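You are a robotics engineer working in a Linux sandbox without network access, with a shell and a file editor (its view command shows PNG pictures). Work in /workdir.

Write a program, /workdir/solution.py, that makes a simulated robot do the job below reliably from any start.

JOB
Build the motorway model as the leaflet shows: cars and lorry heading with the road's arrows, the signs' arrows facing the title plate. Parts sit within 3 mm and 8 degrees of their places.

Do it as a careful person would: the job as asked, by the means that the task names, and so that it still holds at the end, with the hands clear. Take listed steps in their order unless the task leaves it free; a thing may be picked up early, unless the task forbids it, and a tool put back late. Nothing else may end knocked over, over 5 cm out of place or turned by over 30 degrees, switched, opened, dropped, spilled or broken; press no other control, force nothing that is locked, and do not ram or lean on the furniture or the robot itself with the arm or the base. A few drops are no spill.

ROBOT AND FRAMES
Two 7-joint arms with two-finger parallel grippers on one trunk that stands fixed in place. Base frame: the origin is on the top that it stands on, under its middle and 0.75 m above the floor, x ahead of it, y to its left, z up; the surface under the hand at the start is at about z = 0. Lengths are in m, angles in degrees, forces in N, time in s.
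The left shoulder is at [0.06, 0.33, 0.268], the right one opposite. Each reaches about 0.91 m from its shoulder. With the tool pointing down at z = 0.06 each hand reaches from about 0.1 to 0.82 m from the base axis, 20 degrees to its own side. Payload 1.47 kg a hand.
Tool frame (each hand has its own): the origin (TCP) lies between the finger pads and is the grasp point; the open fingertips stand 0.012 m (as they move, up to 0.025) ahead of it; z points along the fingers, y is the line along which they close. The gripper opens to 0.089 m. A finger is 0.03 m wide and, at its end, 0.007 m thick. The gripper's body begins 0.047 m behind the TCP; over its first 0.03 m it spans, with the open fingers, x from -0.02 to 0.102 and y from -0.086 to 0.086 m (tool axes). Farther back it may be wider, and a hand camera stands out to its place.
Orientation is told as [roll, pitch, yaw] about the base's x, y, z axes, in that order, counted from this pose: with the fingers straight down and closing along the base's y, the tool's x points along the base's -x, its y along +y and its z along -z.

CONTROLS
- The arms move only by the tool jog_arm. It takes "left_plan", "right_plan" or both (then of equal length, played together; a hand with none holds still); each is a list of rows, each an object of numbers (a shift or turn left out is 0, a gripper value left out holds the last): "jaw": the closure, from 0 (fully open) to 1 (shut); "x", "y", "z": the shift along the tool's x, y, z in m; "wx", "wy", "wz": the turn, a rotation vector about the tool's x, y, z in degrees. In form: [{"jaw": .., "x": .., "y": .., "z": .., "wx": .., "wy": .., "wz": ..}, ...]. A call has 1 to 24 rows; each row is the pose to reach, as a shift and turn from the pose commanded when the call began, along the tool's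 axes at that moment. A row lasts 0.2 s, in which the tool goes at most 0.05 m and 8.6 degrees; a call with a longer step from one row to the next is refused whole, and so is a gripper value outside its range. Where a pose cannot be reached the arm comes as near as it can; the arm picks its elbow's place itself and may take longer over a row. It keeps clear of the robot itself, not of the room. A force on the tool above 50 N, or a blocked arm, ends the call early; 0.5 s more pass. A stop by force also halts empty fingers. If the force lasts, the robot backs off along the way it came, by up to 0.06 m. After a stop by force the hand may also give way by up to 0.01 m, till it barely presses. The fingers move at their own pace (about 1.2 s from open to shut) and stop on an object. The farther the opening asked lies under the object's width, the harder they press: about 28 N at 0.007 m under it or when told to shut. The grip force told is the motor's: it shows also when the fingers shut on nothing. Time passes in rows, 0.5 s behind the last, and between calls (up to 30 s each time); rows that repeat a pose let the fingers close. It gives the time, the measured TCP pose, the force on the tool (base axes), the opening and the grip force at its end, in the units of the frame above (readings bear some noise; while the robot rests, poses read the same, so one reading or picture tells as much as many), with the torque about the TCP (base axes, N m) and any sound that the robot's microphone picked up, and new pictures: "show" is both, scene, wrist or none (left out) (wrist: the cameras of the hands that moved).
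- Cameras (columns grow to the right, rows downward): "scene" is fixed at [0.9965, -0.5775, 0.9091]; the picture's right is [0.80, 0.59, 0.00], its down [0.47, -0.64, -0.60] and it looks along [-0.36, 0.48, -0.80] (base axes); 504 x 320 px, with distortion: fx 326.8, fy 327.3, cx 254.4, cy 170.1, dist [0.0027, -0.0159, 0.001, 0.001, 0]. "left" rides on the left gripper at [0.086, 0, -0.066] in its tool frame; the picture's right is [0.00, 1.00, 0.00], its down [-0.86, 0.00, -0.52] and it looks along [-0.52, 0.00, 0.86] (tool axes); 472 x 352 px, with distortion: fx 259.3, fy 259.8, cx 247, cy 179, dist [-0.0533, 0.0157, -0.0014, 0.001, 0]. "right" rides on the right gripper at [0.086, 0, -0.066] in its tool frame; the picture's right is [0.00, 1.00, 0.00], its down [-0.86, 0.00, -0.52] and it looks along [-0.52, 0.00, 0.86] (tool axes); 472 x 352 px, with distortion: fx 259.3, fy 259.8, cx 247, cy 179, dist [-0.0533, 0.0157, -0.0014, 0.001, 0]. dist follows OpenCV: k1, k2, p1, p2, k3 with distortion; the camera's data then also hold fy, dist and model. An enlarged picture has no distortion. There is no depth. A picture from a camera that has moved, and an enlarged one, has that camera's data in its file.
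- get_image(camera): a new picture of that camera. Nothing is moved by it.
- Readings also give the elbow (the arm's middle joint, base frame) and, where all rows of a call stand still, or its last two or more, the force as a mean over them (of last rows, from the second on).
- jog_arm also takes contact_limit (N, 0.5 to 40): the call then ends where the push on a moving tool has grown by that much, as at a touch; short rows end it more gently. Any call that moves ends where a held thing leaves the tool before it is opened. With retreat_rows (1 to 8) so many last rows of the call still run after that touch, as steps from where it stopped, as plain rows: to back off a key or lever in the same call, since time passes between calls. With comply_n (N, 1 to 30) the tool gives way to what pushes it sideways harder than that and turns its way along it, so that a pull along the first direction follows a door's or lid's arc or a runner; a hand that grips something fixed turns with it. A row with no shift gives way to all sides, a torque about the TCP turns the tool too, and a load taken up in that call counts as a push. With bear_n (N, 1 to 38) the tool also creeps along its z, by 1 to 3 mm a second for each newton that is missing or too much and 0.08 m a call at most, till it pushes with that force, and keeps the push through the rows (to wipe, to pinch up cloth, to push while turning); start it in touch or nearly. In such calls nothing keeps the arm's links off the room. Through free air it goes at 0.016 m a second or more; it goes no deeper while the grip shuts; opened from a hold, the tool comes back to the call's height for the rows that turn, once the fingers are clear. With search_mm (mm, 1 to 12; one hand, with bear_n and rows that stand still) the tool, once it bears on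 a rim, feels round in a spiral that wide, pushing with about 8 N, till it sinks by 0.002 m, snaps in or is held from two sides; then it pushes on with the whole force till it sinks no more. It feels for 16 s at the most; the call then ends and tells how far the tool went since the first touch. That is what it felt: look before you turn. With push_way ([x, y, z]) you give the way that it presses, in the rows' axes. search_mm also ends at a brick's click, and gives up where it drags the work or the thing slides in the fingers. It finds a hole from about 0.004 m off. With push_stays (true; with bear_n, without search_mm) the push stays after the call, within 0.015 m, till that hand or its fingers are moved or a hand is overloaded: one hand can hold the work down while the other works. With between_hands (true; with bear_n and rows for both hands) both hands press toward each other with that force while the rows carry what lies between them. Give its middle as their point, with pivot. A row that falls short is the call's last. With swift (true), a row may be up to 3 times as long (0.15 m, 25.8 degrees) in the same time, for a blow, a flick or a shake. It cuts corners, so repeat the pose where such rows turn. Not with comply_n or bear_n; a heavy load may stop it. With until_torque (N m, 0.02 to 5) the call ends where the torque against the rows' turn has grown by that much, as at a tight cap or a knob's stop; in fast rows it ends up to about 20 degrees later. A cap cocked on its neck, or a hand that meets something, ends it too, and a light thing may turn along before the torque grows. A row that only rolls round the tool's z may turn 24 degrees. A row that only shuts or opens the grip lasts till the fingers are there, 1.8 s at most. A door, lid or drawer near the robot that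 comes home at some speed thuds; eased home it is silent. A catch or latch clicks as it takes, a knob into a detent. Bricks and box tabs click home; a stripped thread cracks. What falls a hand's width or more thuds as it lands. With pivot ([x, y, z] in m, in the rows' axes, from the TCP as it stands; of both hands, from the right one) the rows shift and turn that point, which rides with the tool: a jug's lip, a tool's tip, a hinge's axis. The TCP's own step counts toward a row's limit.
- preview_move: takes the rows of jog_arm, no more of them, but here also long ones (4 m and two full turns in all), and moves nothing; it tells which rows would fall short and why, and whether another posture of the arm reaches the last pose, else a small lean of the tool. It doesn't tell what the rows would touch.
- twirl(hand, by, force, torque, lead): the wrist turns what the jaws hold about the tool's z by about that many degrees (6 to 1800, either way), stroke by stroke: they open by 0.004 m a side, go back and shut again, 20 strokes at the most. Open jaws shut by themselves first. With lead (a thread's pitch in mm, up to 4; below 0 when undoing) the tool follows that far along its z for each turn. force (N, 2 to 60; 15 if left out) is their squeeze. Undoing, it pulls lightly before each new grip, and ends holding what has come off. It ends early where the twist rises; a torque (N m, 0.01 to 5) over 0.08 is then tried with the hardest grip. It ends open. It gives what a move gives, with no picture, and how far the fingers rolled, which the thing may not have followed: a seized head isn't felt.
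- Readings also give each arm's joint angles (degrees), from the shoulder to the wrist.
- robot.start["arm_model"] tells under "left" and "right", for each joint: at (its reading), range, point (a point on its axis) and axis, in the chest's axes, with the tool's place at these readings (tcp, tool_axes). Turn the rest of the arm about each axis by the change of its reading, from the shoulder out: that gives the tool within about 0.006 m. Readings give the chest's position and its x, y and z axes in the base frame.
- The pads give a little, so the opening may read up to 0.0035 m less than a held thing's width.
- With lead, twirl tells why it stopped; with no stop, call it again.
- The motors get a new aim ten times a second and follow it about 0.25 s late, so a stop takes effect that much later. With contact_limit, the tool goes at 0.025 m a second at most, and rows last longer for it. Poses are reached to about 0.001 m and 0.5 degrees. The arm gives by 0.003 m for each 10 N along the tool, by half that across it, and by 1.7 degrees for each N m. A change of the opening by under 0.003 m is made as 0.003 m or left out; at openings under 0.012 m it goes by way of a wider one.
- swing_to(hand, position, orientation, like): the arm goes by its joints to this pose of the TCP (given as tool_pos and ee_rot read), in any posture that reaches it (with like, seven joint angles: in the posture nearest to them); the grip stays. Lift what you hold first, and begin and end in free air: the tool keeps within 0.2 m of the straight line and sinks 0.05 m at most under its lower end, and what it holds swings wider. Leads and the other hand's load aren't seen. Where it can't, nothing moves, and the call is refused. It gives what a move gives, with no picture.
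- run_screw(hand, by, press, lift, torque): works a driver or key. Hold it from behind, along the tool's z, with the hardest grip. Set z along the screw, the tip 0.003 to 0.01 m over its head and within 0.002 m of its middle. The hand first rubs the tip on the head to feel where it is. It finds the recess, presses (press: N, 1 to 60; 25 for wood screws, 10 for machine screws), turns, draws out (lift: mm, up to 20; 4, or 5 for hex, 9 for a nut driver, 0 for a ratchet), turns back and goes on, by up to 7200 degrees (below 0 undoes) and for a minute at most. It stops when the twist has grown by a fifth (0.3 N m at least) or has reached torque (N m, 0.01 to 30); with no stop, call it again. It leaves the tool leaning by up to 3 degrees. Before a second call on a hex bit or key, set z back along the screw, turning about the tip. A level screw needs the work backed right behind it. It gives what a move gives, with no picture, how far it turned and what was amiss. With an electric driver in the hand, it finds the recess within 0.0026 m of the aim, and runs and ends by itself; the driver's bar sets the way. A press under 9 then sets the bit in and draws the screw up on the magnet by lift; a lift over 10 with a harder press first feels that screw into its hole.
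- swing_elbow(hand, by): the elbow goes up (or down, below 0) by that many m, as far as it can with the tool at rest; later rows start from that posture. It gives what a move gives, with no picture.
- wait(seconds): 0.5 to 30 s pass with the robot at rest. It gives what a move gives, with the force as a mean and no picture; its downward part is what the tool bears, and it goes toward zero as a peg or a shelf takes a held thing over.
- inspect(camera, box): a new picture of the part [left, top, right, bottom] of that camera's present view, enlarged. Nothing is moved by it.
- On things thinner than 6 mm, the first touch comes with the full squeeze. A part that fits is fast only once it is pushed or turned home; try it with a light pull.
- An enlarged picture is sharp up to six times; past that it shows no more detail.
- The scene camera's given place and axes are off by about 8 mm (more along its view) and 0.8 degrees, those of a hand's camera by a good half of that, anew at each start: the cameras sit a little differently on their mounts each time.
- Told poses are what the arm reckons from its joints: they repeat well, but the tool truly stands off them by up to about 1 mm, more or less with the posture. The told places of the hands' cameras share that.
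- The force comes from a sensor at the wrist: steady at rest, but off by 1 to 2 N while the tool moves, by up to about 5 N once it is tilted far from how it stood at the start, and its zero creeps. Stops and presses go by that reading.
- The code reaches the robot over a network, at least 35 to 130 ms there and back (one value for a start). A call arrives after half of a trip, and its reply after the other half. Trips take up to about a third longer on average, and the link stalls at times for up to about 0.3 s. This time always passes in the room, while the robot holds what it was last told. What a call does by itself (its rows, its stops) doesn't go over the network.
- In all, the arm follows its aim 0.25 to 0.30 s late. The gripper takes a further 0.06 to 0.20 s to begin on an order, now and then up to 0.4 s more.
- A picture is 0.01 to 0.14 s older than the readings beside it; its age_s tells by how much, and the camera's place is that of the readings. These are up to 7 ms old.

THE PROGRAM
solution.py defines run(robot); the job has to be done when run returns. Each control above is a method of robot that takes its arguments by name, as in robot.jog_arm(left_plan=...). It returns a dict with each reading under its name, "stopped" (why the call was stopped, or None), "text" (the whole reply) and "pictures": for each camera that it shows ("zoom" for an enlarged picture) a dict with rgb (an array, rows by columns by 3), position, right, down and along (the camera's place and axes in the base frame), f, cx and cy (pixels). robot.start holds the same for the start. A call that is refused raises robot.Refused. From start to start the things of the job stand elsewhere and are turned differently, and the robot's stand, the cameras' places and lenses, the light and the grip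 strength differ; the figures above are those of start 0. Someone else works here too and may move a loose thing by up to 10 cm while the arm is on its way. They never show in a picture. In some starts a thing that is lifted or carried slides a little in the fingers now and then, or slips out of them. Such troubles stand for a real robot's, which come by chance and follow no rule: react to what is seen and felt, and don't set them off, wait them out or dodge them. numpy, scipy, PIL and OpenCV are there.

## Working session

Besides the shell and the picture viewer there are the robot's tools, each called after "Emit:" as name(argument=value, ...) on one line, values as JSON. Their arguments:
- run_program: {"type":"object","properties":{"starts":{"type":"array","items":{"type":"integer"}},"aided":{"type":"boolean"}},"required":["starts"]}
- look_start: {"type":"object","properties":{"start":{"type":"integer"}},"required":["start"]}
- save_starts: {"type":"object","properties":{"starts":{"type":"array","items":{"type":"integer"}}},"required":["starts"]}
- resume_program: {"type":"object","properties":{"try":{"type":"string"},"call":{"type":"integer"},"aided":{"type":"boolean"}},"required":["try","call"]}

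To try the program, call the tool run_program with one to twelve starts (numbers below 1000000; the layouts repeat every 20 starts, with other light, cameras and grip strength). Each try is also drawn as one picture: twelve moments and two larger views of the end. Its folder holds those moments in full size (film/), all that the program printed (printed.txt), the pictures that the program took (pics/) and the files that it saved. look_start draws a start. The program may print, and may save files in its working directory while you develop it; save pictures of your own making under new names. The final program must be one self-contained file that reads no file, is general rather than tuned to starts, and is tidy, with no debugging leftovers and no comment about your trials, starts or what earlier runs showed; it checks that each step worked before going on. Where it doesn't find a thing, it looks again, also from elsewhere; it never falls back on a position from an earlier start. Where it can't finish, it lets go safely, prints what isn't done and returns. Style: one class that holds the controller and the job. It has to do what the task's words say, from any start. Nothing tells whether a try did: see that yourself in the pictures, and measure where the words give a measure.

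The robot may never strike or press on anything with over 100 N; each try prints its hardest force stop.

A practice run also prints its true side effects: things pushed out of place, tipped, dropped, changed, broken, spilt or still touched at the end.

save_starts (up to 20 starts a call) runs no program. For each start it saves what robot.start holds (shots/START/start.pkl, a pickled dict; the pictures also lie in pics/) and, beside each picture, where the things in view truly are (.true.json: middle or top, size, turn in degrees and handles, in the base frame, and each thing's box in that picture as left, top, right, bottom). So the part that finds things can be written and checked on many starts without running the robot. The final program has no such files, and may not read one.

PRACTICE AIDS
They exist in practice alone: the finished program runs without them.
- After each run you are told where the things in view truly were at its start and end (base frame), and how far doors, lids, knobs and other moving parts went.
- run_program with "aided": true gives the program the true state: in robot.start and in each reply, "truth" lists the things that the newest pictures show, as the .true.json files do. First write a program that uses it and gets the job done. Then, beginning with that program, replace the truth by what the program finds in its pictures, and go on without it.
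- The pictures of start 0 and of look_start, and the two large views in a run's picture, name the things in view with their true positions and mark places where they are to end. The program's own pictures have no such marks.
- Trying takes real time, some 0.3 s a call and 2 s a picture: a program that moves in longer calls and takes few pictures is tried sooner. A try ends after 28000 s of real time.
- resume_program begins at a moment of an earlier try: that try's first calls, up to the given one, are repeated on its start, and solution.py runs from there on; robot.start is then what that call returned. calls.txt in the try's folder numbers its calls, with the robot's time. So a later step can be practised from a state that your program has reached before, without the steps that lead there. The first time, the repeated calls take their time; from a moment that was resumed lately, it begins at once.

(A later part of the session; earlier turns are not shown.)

View /workdir/v/e1.png

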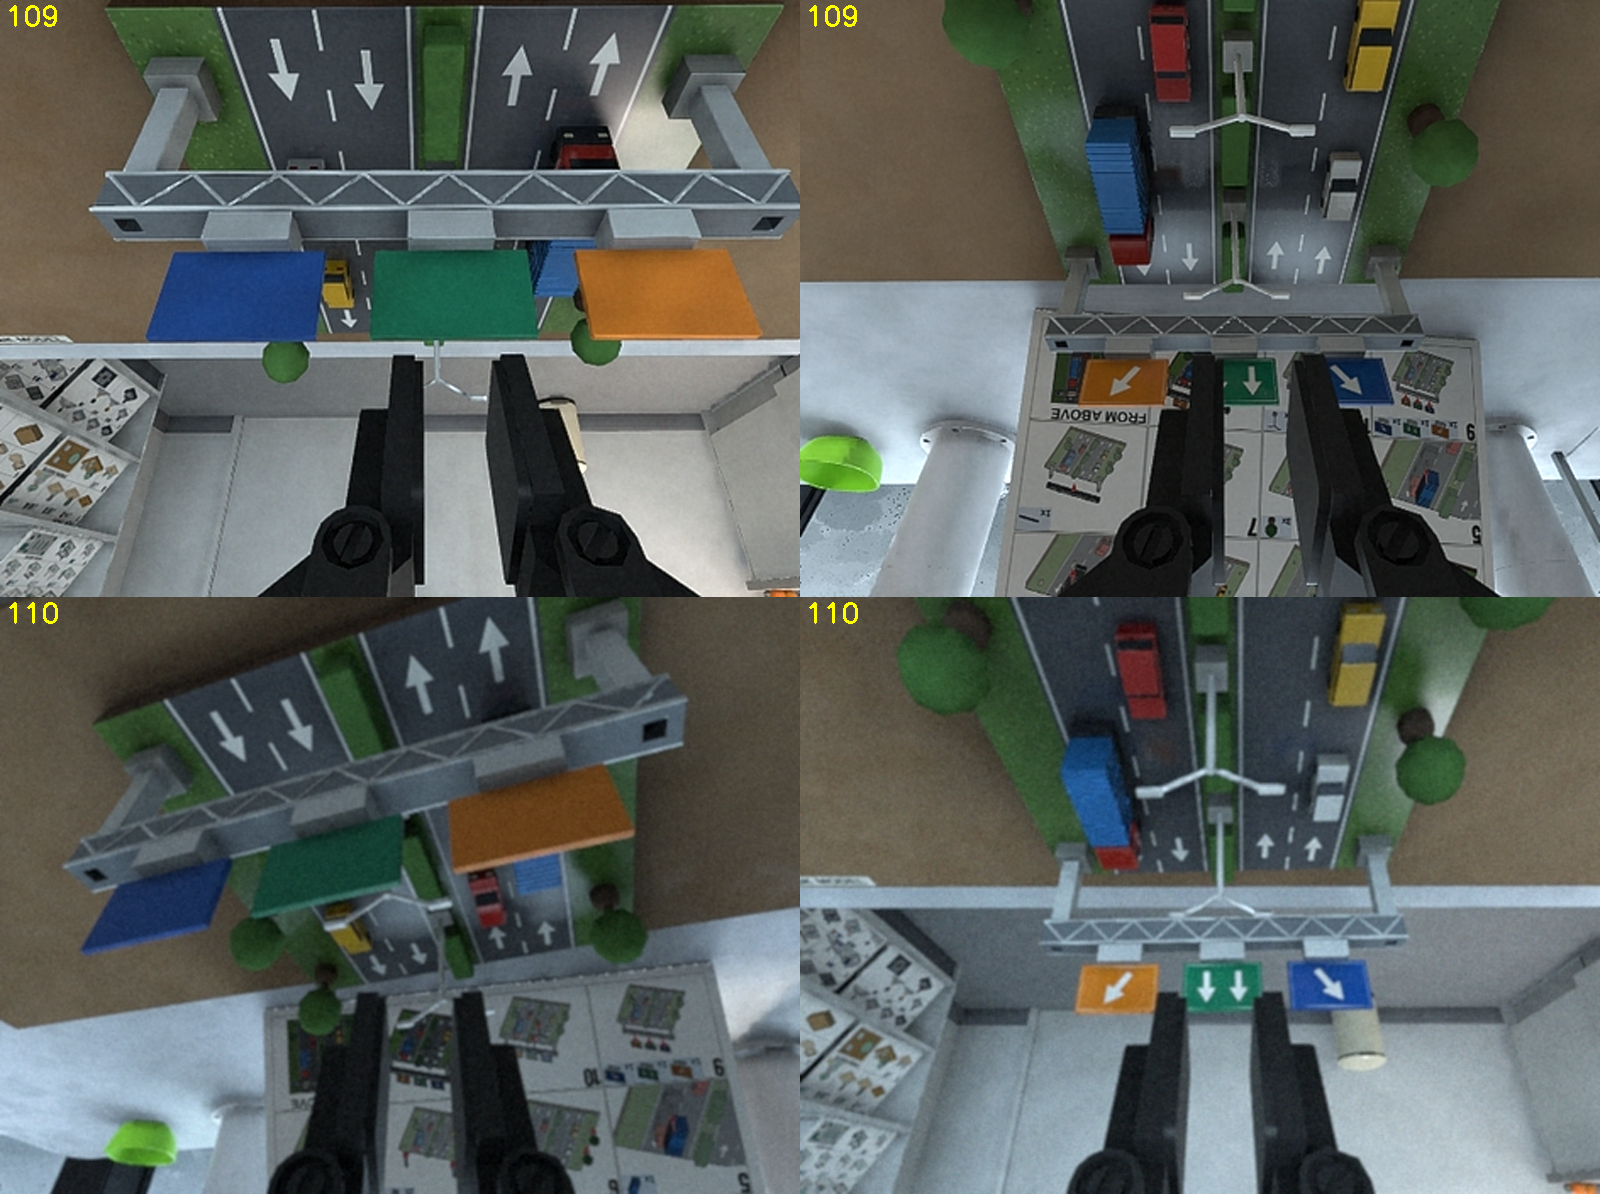

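View /workdir/v/e2.png

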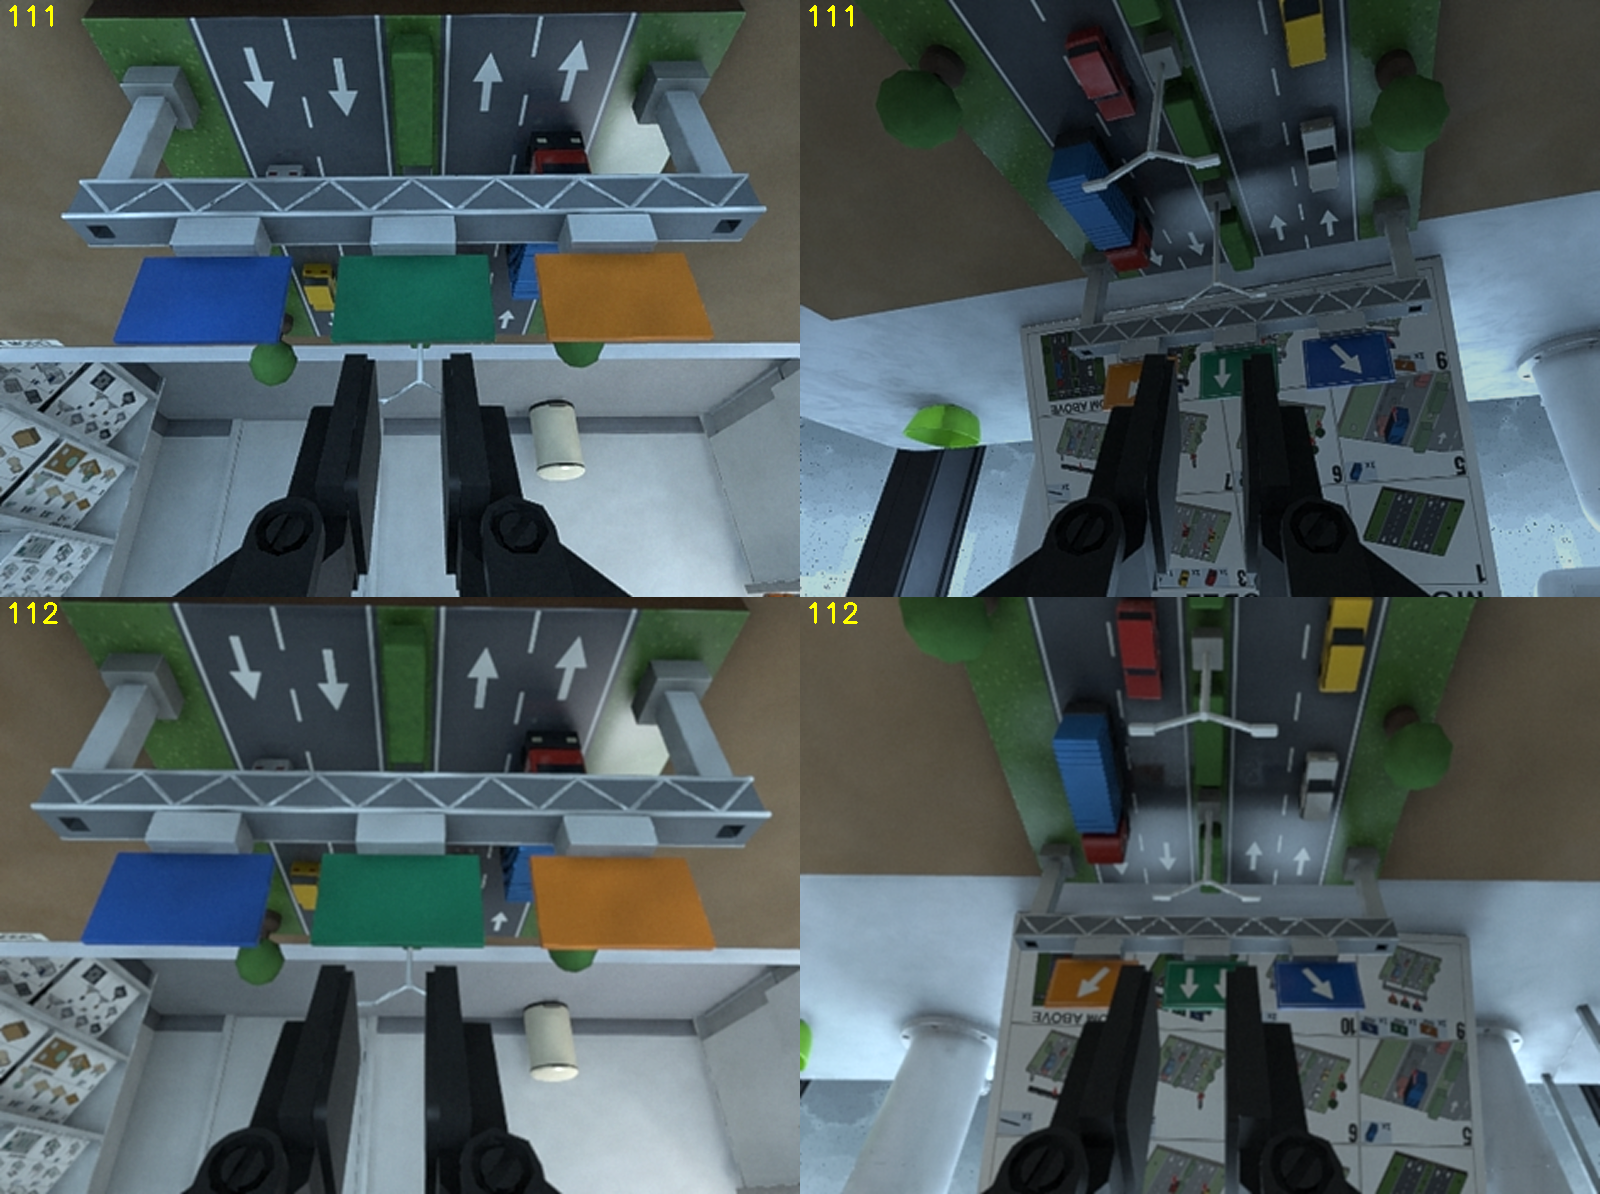

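```bash
cd /workdir && cat src/a_geom.py src/b_shapes.py
```

```text
"""Builds the motorway model of the leaflet with two arms.

Every part has a model of convex solids. Parts are found by matching these models to the
pictures of the hand cameras; grips and paths are chosen by testing a model of the gripper
against them. Lengths are in metres, except in the tables of shapes, which are in millimetres.
"""
from functools import lru_cache
from itertools import product
from types import SimpleNamespace as Record

import cv2
import numpy as np
from scipy.spatial import ConvexHull, cKDTree
from scipy.spatial.transform import Rotation

MM = 1e-3
HANDS = ("left", "right")
RIDGE = 2  # marks a thin line, which is matched by its middle
HIDDEN = 3  # marks a patch of colour whose border is not matched
UP = np.array([0.0, 0.0, 1.0])


# ---------------------------------------------------------------- poses (4 x 4 matrices)

def unit(v):
    return v / np.maximum(np.linalg.norm(v, axis=-1, keepdims=True), 1e-12)


def frame(place=(0, 0, 0), axes=np.eye(3)):
    place, axes = np.asarray(place, float), np.asarray(axes, float)
    pose = np.zeros(np.broadcast_shapes(place.shape[:-1], axes.shape[:-2]) + (4, 4))
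    pose[..., :3, :3], pose[..., :3, 3], pose[..., 3, 3] = axes, place, 1
    return pose


def shift(x=0.0, y=0.0, z=0.0):
    return frame((x, y, z))


def turn(axis, degrees):
    """Poses turned about x, y or z by one angle or many."""
    vector = np.multiply.outer(np.radians(degrees), np.eye(3)["xyz".index(axis)])
    return frame(axes=Rotation.from_rotvec(vector).as_matrix())


def inverse(pose):
    axes = np.swapaxes(pose[..., :3, :3], -1, -2)
    return frame(-(axes @ pose[..., :3, 3:])[..., 0], axes)


def carry(pose, points):
    return points @ np.swapaxes(pose[..., :3, :3], -1, -2) + pose[..., None, :3, 3]


def nudged(pose, step):
    """The pose shifted and turned along its own axes by (x, y, z, rotation vector)."""
    return pose @ frame(step[..., :3], Rotation.from_rotvec(step[..., 3:]).as_matrix())


def offset(start, end):
    """The step that nudges one pose into another."""
    between = inverse(start) @ end
    turned = Rotation.from_matrix(between[..., :3, :3]).as_rotvec()
    return np.concatenate([between[..., :3, 3], turned], -1)


def adjoint(pose):
    """Maps a step along the axes of a pose to the same step along its parent's axes."""
    axes = pose[:3, :3]
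    return np.block([[axes, np.cross(pose[:3, 3], axes.T).T], [np.zeros((3, 3)), axes]])


def doubt(millimetres, degrees):
    """The covariance of a pose with these spreads along and about the axes."""
    return np.diag(np.r_[np.ones(3) * millimetres * MM, np.radians(np.ones(3) * degrees)] ** 2)


def trust(millimetres, degrees, pose):
    """Weights of a guessed pose with these spreads along and about its parent's axes."""
    turned = adjoint(frame(axes=pose[:3, :3]))
    return turned.T @ np.linalg.inv(doubt(millimetres, degrees)) @ turned


def apart(start, end):
    """The distance and the angle (degrees) between poses."""
    step = offset(start, end)
    return np.linalg.norm(step[..., :3], axis=-1), np.degrees(np.linalg.norm(step[..., 3:], axis=-1))


def heading(pose):
    return np.degrees(np.arctan2(pose[..., 1, 0], pose[..., 0, 0]))


def grid(centre, reach, step):
    """Level points a step apart that reach so far along x and y from the centre."""
    x, y = (np.arange(-(r // step), r // step + 1) * step for r in np.ones(2) * reach)
    return np.stack(np.meshgrid(x, y, 0), -1).reshape(-1, 3) + centre


# ---------------------------------------------------------------- shapes (millimetres)

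def solid(colour, corners, rounding=0.0):
    """The hull of the corners, swollen by the rounding."""
    return Record(colour=colour, corners=np.array(corners, float) * MM, rounding=rounding * MM)


def block(colour, x, y, z, rounding=0.0):
    """A box; each extent is a range or a width about zero."""
    spans = [(-s / 2, s / 2) if np.isscalar(s) else s for s in (x, y, z)]
    return solid(colour, list(product(*[(a + rounding, b - rounding) for a, b in spans])), rounding)


def lathe(colour, profile, sides=16, at=(0, 0)):
    angles = np.arange(sides) * 2 * np.pi / sides
    return solid(colour, [(at[0] + r * np.cos(a), at[1] + r * np.sin(a), z)
                          for r, z in profile for a in angles])


def rod(colour, start, end, radius):
    across = np.linalg.svd(np.subtract(end, start)[None])[2][1:] * 0.01
    return solid(colour, [np.add(p, s * a) for p in (start, end) for a in across for s in (1, -1)],
                 radius)


def peg(colour, x, y, z, width, length, height, chamfer=1.4, taper=2.5):
    levels = [(0, 0), (0, height - taper), (chamfer, height)]
    return solid(colour, [(x + i * (width / 2 - c), y + j * (length / 2 - c), z + h)
                          for c, h in levels for i in (1, -1) for j in (1, -1)])


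def patch(colour, normal, level, corners, brighter=0):
    """A flat mark on the face with that normal ("+x", "-z", ...); it may be known to be
    brighter (1) or darker (-1) than what lies round it."""
    axis = "xyz".index(normal[1])
    return Record(colour=colour, brighter=brighter, normal=np.eye(3)[axis] * int(normal[0] + "1"),
                  corners=np.insert(np.array(corners, float), axis, level, 1) * MM)


def oblong(u, v, width, height):
    return [(u + i * width / 2, v + j * height / 2) for i, j in ((-1, -1), (1, -1), (1, 1), (-1, 1))]


def disc(u, v, radius):
    return [(u + radius * np.cos(a), v + radius * np.sin(a)) for a in np.arange(10) * np.pi / 5]


def inside(planes, points, margin=0.0):
    return (points @ planes[:, :3].T + planes[:, 3]).max(-1) < margin


def hull_edges(body, hull):
    """The edges of a solid with the normals of the two faces that meet there."""
    for face, others in enumerate(hull.neighbors):
        for corner, other in enumerate(others):
            one, two = hull.equations[[face, other], :3]
            if face < other and one @ two < 0.9999:
                start, end = body.corners[np.delete(hull.simplices[face], corner)]
                sharp = one @ two < 0.85 and body.rounding < 1.1 * MM
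                yield start, end, one, two, unit(one + two), body.rounding, sharp, 0


def patch_edges(mark):
    following = np.roll(mark.corners, -1, 0)
    sense = 1 if np.cross(mark.corners, following).sum(0) @ mark.normal >= 0 else -1
    for start, end in zip(mark.corners, following[:1] if len(following) == 2 else following):
        out = sense * unit(np.cross(end - start, mark.normal))
        yield start, end, mark.normal, mark.normal, out, 0.0, True, mark.brighter


def skin(body, hull, spacing):
    """Evenly spread points on a solid, with their normals."""
    corners = body.corners[hull.simplices]
    sides = corners[:, 1:] - corners[:, :1]
    area = np.linalg.norm(np.cross(sides[:, 0], sides[:, 1]), axis=1) / 2
    weight = area + body.rounding * np.linalg.norm(sides, axis=2).max(1) / 2
    index = np.arange(max(int(weight.sum() / spacing ** 2), 4)) + 0.5
    face = np.searchsorted(np.cumsum(weight) / weight.sum(), index / len(index))
    mix = index[:, None] * [0.754878, 0.569840] % 1
    mix = np.where(mix.sum(1, keepdims=True) > 1, 1 - mix, mix)
    normals = hull.equations[face, :3]
    return corners[face, 0] + (mix[..., None] * sides[face]).sum(1) + body.rounding * normals, normals


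def build(solids, marks=(), spacing=1.5, grain=2.5, slack=0.7):
    """Samples the edges of a shape at that spacing and its faces at that grain. The true edges
    may lie off them by the slack."""
    hulls = [ConvexHull(body.corners) for body in solids]
    planes = [np.unique(hull.equations.round(7), axis=0) - [0, 0, 0, body.rounding]
              for body, hull in zip(solids, hulls)]
    edges = [(k, *edge) for k, pair in enumerate(zip(solids, hulls)) for edge in hull_edges(*pair)]
    edges += [(-1, *edge) for mark in marks if mark.brighter != HIDDEN for edge in patch_edges(mark)]
    owner, start, end, one, two, out, rounding, sharp, brighter = map(np.array, zip(*edges))
    counts = np.round(np.linalg.norm(end - start, axis=1) / (spacing * MM) + 0.1).astype(int)
    edge = np.repeat(np.arange(len(edges)), counts)
    part_way = np.concatenate([(np.arange(n) + 0.5) / max(n, 1) for n in counts])[:, None]
    points, normals, colours = [], [], []
    for k, (body, hull) in enumerate(zip(solids, hulls)):
        spots, facing = skin(body, hull, grain * MM)
        bare = np.ones(len(spots), bool)
        for other in planes[:k] + planes[k + 1:]:
            bare &= ~inside(other, spots + 0.2 * MM * facing)
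        paint = np.full(len(spots), body.colour, dtype="U8")
        for mark in (m for m in marks if len(m.corners) > 2):
            flat = np.abs(mark.normal) < 0.5
            border = (mark.corners[:, flat] / MM).astype(np.float32)
            near = (facing @ mark.normal > 0.9) & (np.abs((spots - mark.corners[0]) @ mark.normal) < MM)
            for i in np.flatnonzero(near):
                if cv2.pointPolygonTest(border, tuple(spots[i, flat] / MM), False) > 0:
                    paint[i] = mark.colour
        points.append(spots[bare]), normals.append(facing[bare]), colours.append(paint[bare])
    corners = np.concatenate([body.corners + body.rounding * way for body in solids
                              for way in np.r_[np.eye(3), -np.eye(3)]])
    samples = start[edge] + part_way * (end - start)[edge]
    cloud = np.concatenate([samples + (rounding[:, None] * out)[edge], *points])
    return Record(
        planes=planes, corners=corners[ConvexHull(corners).vertices],
        box=np.array([[corners.min(0), corners.max(0)]]), size=np.ptp(corners, axis=0),
        middle=(corners.min(0) + corners.max(0)) / 2, slack=slack * MM,
        cloud=cloud[np.unique(np.floor(cloud / (4 * MM)), axis=0, return_index=True)[1]],
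        skin=np.concatenate(points), normals=np.concatenate(normals), paint=np.concatenate(colours),
        points=samples, along=unit(end - start)[edge], one=one[edge], two=two[edge], out=out[edge],
        rounding=rounding[edge], sharp=sharp[edge], brighter=brighter[edge], owner=owner[edge])


def middle_of(shape, pose):
    return carry(pose, shape.middle[None])[..., 0, :]


def resting(shape, turned):
    """The turned shape on the plane z = 0, its middle over the origin."""
    x, y, _ = middle_of(shape, turned)
    return shift(-x, -y, -carry(turned, shape.corners)[:, 2].min()) @ turned


def box_gap(points, boxes):
    """The distance of points from the nearest of some boxes, each given by two corners."""
    points, nearest = np.moveaxis(points, -1, 0).astype(np.float32, order="C"), np.inf
    for low, high in boxes.astype(np.float32):
        nearest = np.minimum(nearest, sum((p - p.clip(a, b)) ** 2 for p, a, b in zip(points, low, high)))
    return np.sqrt(nearest)


# ---------------------------------------------------------------- the kit

# The leaflet's steps: each part's name, its place on the base (mm) and its turn there.
STEPS = [
    [("hedge", 0, y, 0, 0) for y in (96, 0, -96)],
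    [("white car", -68, 35, 0, 180), ("yellow car", -68, -50, 0, 180), ("red car", 34, -45, 0, 0)],
    [("lorry", 68, 30, 0, 0)],
    [("container", 68, 16, 12, 0)],
    [("tree", x, y, 0, 0) for x, y in ((-110, -8), (-110, -98), (110, -70))],
    [("post", x, 100, 0, 0) for x in (110, -110)],
    [("beam", 0, 100, 64, 0)],
    [("blue sign", -66, 100, 82, 0), ("green sign", 0, 100, 82, 0), ("orange sign", 66, 100, 82, 0)],
    [("lamp", 0, y, 0, 0) for y in (48, -48)],
]
SIDES = ((1, "+x"), (-1, "-x"))


def car(colour):
    cabin = [(s * 7.7, y, z) for s in (1, -1)
             for y, z in ((9.65, 10.8), (-20.3, 10.8), (3.2, 16), (-18.25, 16))]
    return build([block(colour, 18, 44, (0, 10.8), 1.4), solid("dark", cabin),
                  block(colour, 16.3, (-18.25, 3.2), (16, 17), 0.3)],
                 [patch("dark", side, s * 9.1, disc(y, 3.75, 3.75), -1)
                  for s, side in SIDES for y in (13.5, -13.5)])


def lorry():
    windows = [patch("dark", side, s * 12.3, oblong(38.6, 26.9, 9.5, 8), -1) for s, side in SIDES]
    return build([block("dark", 24, 92, (0, 12)), block("red", 24.2, (23, 46), (12, 36), 2.5),
                  peg("dark", 0, -14, 12, 6, 16, 8)],
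                 windows + [patch("dark", "+y", 46.2, oblong(0, 27.3, 21, 9), -1)])


def tree():
    crown = [(17.2 * np.cos(a), 39.8 + 17 * np.sin(a)) for a in np.radians(np.arange(-75, 76, 30))]
    return build([lathe("brown", [(9.6, 0), (9.6, 8), (8.8, 9.6), (3.6, 14)]),
                  rod("brown", (0, 0, 12), (0, 0, 28), 3), lathe("green", crown, 12)], slack=1.2)


def post():
    return build([block("grey", 22, 22, (0, 13), 1), block("grey", 12, 12, (11, 64), 1),
                  peg("grey", 0, 0, 64, 6, 6, 11, 1.2, 2)])


def beam():
    nodes = [(x, 17 if k % 2 else 1.4) for k, x in enumerate(np.linspace(-118.5, 118.5, 17))]
    braces = [patch("grey", side, s * 8, nodes[k:k + 2], RIDGE)
              for s, side in ((1, "+y"), (-1, "-y")) for k in range(16)]
    rails = [patch("grey", "+z", 18, [(-118, y), (118, y)], RIDGE) for y in (7.2, -7.2)]
    holes = [patch("dark", side, z, oblong(x, 0, 6.7, 6.7), -1)
             for side, z in (("+z", 18), ("-z", 0)) for x in (110, -110)]
    pegs = [peg("grey", x, 0, 18, 14.2, 6.2, 8) for x in (-66, 0, 66)]
    return build([block("grey", 238, 16.1, (0, 18))] + pegs, braces + rails + holes, 2, 3, 1.0)


def sign(colour):
    return build([block("grey", 28, 15, (0, 12), 0.4), block(colour, 50, 3, (12, 44), 0.4)])


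def lamp():
    arms = [rod("grey", (0, 0, 76), (x, 0, 88), 1.25) for x in (20, -20)]
    heads = [block("grey", x, 4.1, (87.5, 90), 0.8) for x in ((19.4, 29), (-29, -19.4))]
    return build([block("grey", 15, 15, (0, 14.7), 0.4), rod("grey", (0, 0, 13), (0, 0, 77), 1.8)]
                 + arms + heads, grain=2)


def base_pegs():
    return [lathe("grey", [(3, 0), (3, 5), (1.6, 8)], 12, (x, y)) if name == "tree" else
            peg("grey", x, y, 0, *((7, 7) if name in ("post", "lamp") else (6, 16)), 8)
            for step in STEPS for name, x, y, z, _ in step if z == 0]


def model_base(pegs):
    """The origin is the middle of its top; the title plate is on the side towards -y."""
    arrow = [(-2, -13.1), (2, -13.1), (2, 1.8), (6.8, 1.8), (0, 15.6), (-6.8, 1.8), (-2, 1.8)]
    marks = [patch("road", "+z", 0, oblong(x, 0, 77, 260), HIDDEN) for x in (49.5, -49.5)]
    for s in (1, -1):
        marks += [patch("white", "+z", 0, [(s * x, -128), (s * x, 128)], RIDGE) for x in (14, 86)]
        marks += [patch("white", "+z", 0, [(s * 50, y - 7), (s * 50, y + 7)], RIDGE)
                  for y in range(121, -120, -34)]
        marks += [patch("white", "+z", 0, [(s * x + u, y + s * v) for u, v in arrow], 1)
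                  for x, y in ((32, 100), (32, -100), (68, 105), (68, -105))]
    return build([block("grass", 260, 260, (-16, 0))] + pegs, marks, 2, 8)


def work_mat():
    return build([block("mat", 320, 880, (-6, 0))], (), 8, 20)


def leaflet():
    """The origin is the middle of the board's lower edge; y runs up its face."""
    lines = [[(x, 7), (x, 272)] for x in (-203, -102, 0, 102, 203)]
    lines += [[(-203, y), (203, y)] for y in (7, 95, 184, 272)]
    return build([block("white", 420, (0, 302), (-4, 0))],
                 [patch("dark", "+z", 0, line, -RIDGE) for line in lines]
                 + [patch("road", "+z", 0, oblong(152.5, 45, 69, 70), -1)], 6, 15)


def kind(shape, folds, lying, holds, alike=(), mark=None, tips=(), pegs=(8, 6.2)):
    """A kind of part.

    folds: how many ways round it fits its place (12 for a round one).
    lying: the turns by which it may lie, besides standing.
    holds: for each pair of faces to grip, the axis across them, their distance, their extents
        along the other two axes, and a cost.
    alike: turns that leave its outline much the same.
    mark: a face, its level and a line across what tells the turns apart: a socket or an arrow.
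    tips: an axis and the angles at which it may be let go leaning, to fall upright or on its side.
    pegs: the height of the pegs that take it, and the least that it stays too high if it misses one."""
    about = frame(shape.middle)
    turns = turn("z", np.arange(folds) * 360 / folds)
    rests = [resting(shape, turn(*way)) for way in [("z", 0), *lying]]
    alike = [about @ turn(*way) @ inverse(about) for way in [("z", 0), *alike]]
    stands = np.array([rest @ way for rest in rests for way in alike])
    stands = [*stands[np.unique(stands[:, 2, :3].round() + 0, axis=0, return_index=True)[1]],
              *(turn(tips[0], side * angle) for side in (1, -1) for angle in tips[1:])]
    tumbles = [resting(shape, turn("y", tilt) @ turn("z", spin))
               for tilt in np.arange(22, min(max(angle for _, angle in lying) + 45, 180), 22)
               for spin in np.arange(0, 359 / folds, 24 / np.sin(np.radians(tilt)))]
    return Record(
        shape=shape, folds=folds, turns=turns, holds=holds, rests=rests, tumbles=tumbles, alike=alike,
        ups=np.array([(rest @ way)[2, :3] for rest in rests for way in [*turns, *alike]]),
        sweeps=[360 // folds * (folds < 12)] + [360] * len(lying),
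        stands=np.array([resting(shape, way) for way in stands]),
        mark=mark and patch("dark", *mark), peg_height=pegs[0] * MM, missed=pegs[1] * MM, grips=None,
        mirages=[])  # where a closer look did not bear out a find


def laid(kind, pose, level):
    """The nearest pose in which a part rests on a floor at this level."""
    up = pose[:3, :3] @ kind.ups[np.argmax(kind.ups @ pose[2, :3])]
    righting = Rotation.from_rotvec(unit(np.cross(up, UP)) * np.arccos(min(up[2], 1)))
    x, y, _ = middle_of(kind.shape, pose)
    return shift(x, y, level) @ resting(kind.shape, frame(axes=righting.as_matrix()) @ pose)


def kit():
    sides = [("y", 90), ("y", -90), ("y", 180)]
    socket = ("-z", 0, [(0, -21), (0, 21)])
    kinds = {
        "hedge": kind(build([block("green", 16, 56, (0, 16), 2)]), 2, sides[::2],
                      [("x", 16, (-20, 20), (2, 14), 0), ("y", 56, (-6, 6), (2, 14), 2),
                       ("z", 16, (-6, 6), (-20, 20), 0.5)],
                      sides, socket, ("y", 32, 122)),
        "lorry": kind(lorry(), 1, sides[:2] + [("x", 160), ("x", -90)],
                      [("x", 24, (-20, 30), (0, 12), 0), ("x", 24, (25, 44), (12, 34), 0),
                       ("z", 36, (-10, 10), (25, 44), 1)], tips=("y", 32)),
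        "container": kind(build([block("azure", 23.1, 61, (0, 25.9))]), 2, sides[::2] + [("x", 90)],
                          [("x", 23, (-20, 20), (0, 26), 0), ("y", 61, (-11, 11), (0, 26), 1.5),
                           ("z", 26, (-11, 11), (-20, 20), 0.5)],
                          sides, socket, ("y", 32, 122)),
        "tree": kind(tree(), 12, [("y", 78)], [("x", 34, (-4, 4), (36, 44), 0)]),
        "post": kind(post(), 4, [("y", 96)],
                     [("x", 12, (-5, 5), (16, 62), 0), ("z", 75, (-2, 2), (-2, 2), 2)]),
        "beam": kind(beam(), 2, [("x", 90)],
                     [("y", 15.4, (-45, 45), (0, 18), 0), ("z", 18, (12, 54), (-7, 7), 2),
                      ("x", 14.2, (-3, 3), (18, 25), 2)],
                     tips=("x", 32), pegs=(11, 3.8)),
        "lamp": kind(lamp(), 2, [("x", 93)],
                     [("y", 3.6, (-1, 1), (48, 86), 0), ("x", 3.6, (-1, 1), (20, 70), 1),
                      ("x", 15, (-7, 7), (0, 14), 1)]),
    }
    for colour in ("white", "yellow", "red"):
        kinds[colour + " car"] = kind(
            car(colour), 1, sides,
            [("x", 18, (-18, 18), (1.4, 9.4), 0), ("y", 44, (-7, 7), (1.4, 9.4), 2),
             ("z", 17, (-7, 7), (-17, 2), 1)],
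            [("z", 180), ("y", 180), ("x", 180)], tips=("y", 32, 122))
    for name, colour in (("blue", "blue"), ("green", "teal"), ("orange", "orange")):
        kinds[name + " sign"] = kind(
            sign(colour), 1, [("x", 100.6)],
            [("y", 3, (-20, 20), (15, 43), 0), ("x", 50, (-1, 1), (13, 43), 1.5)],
            [("z", 180)], ("-y", -1.5, [(-20, 28), (20, 28)]), ("x", 13))
    return kinds
```

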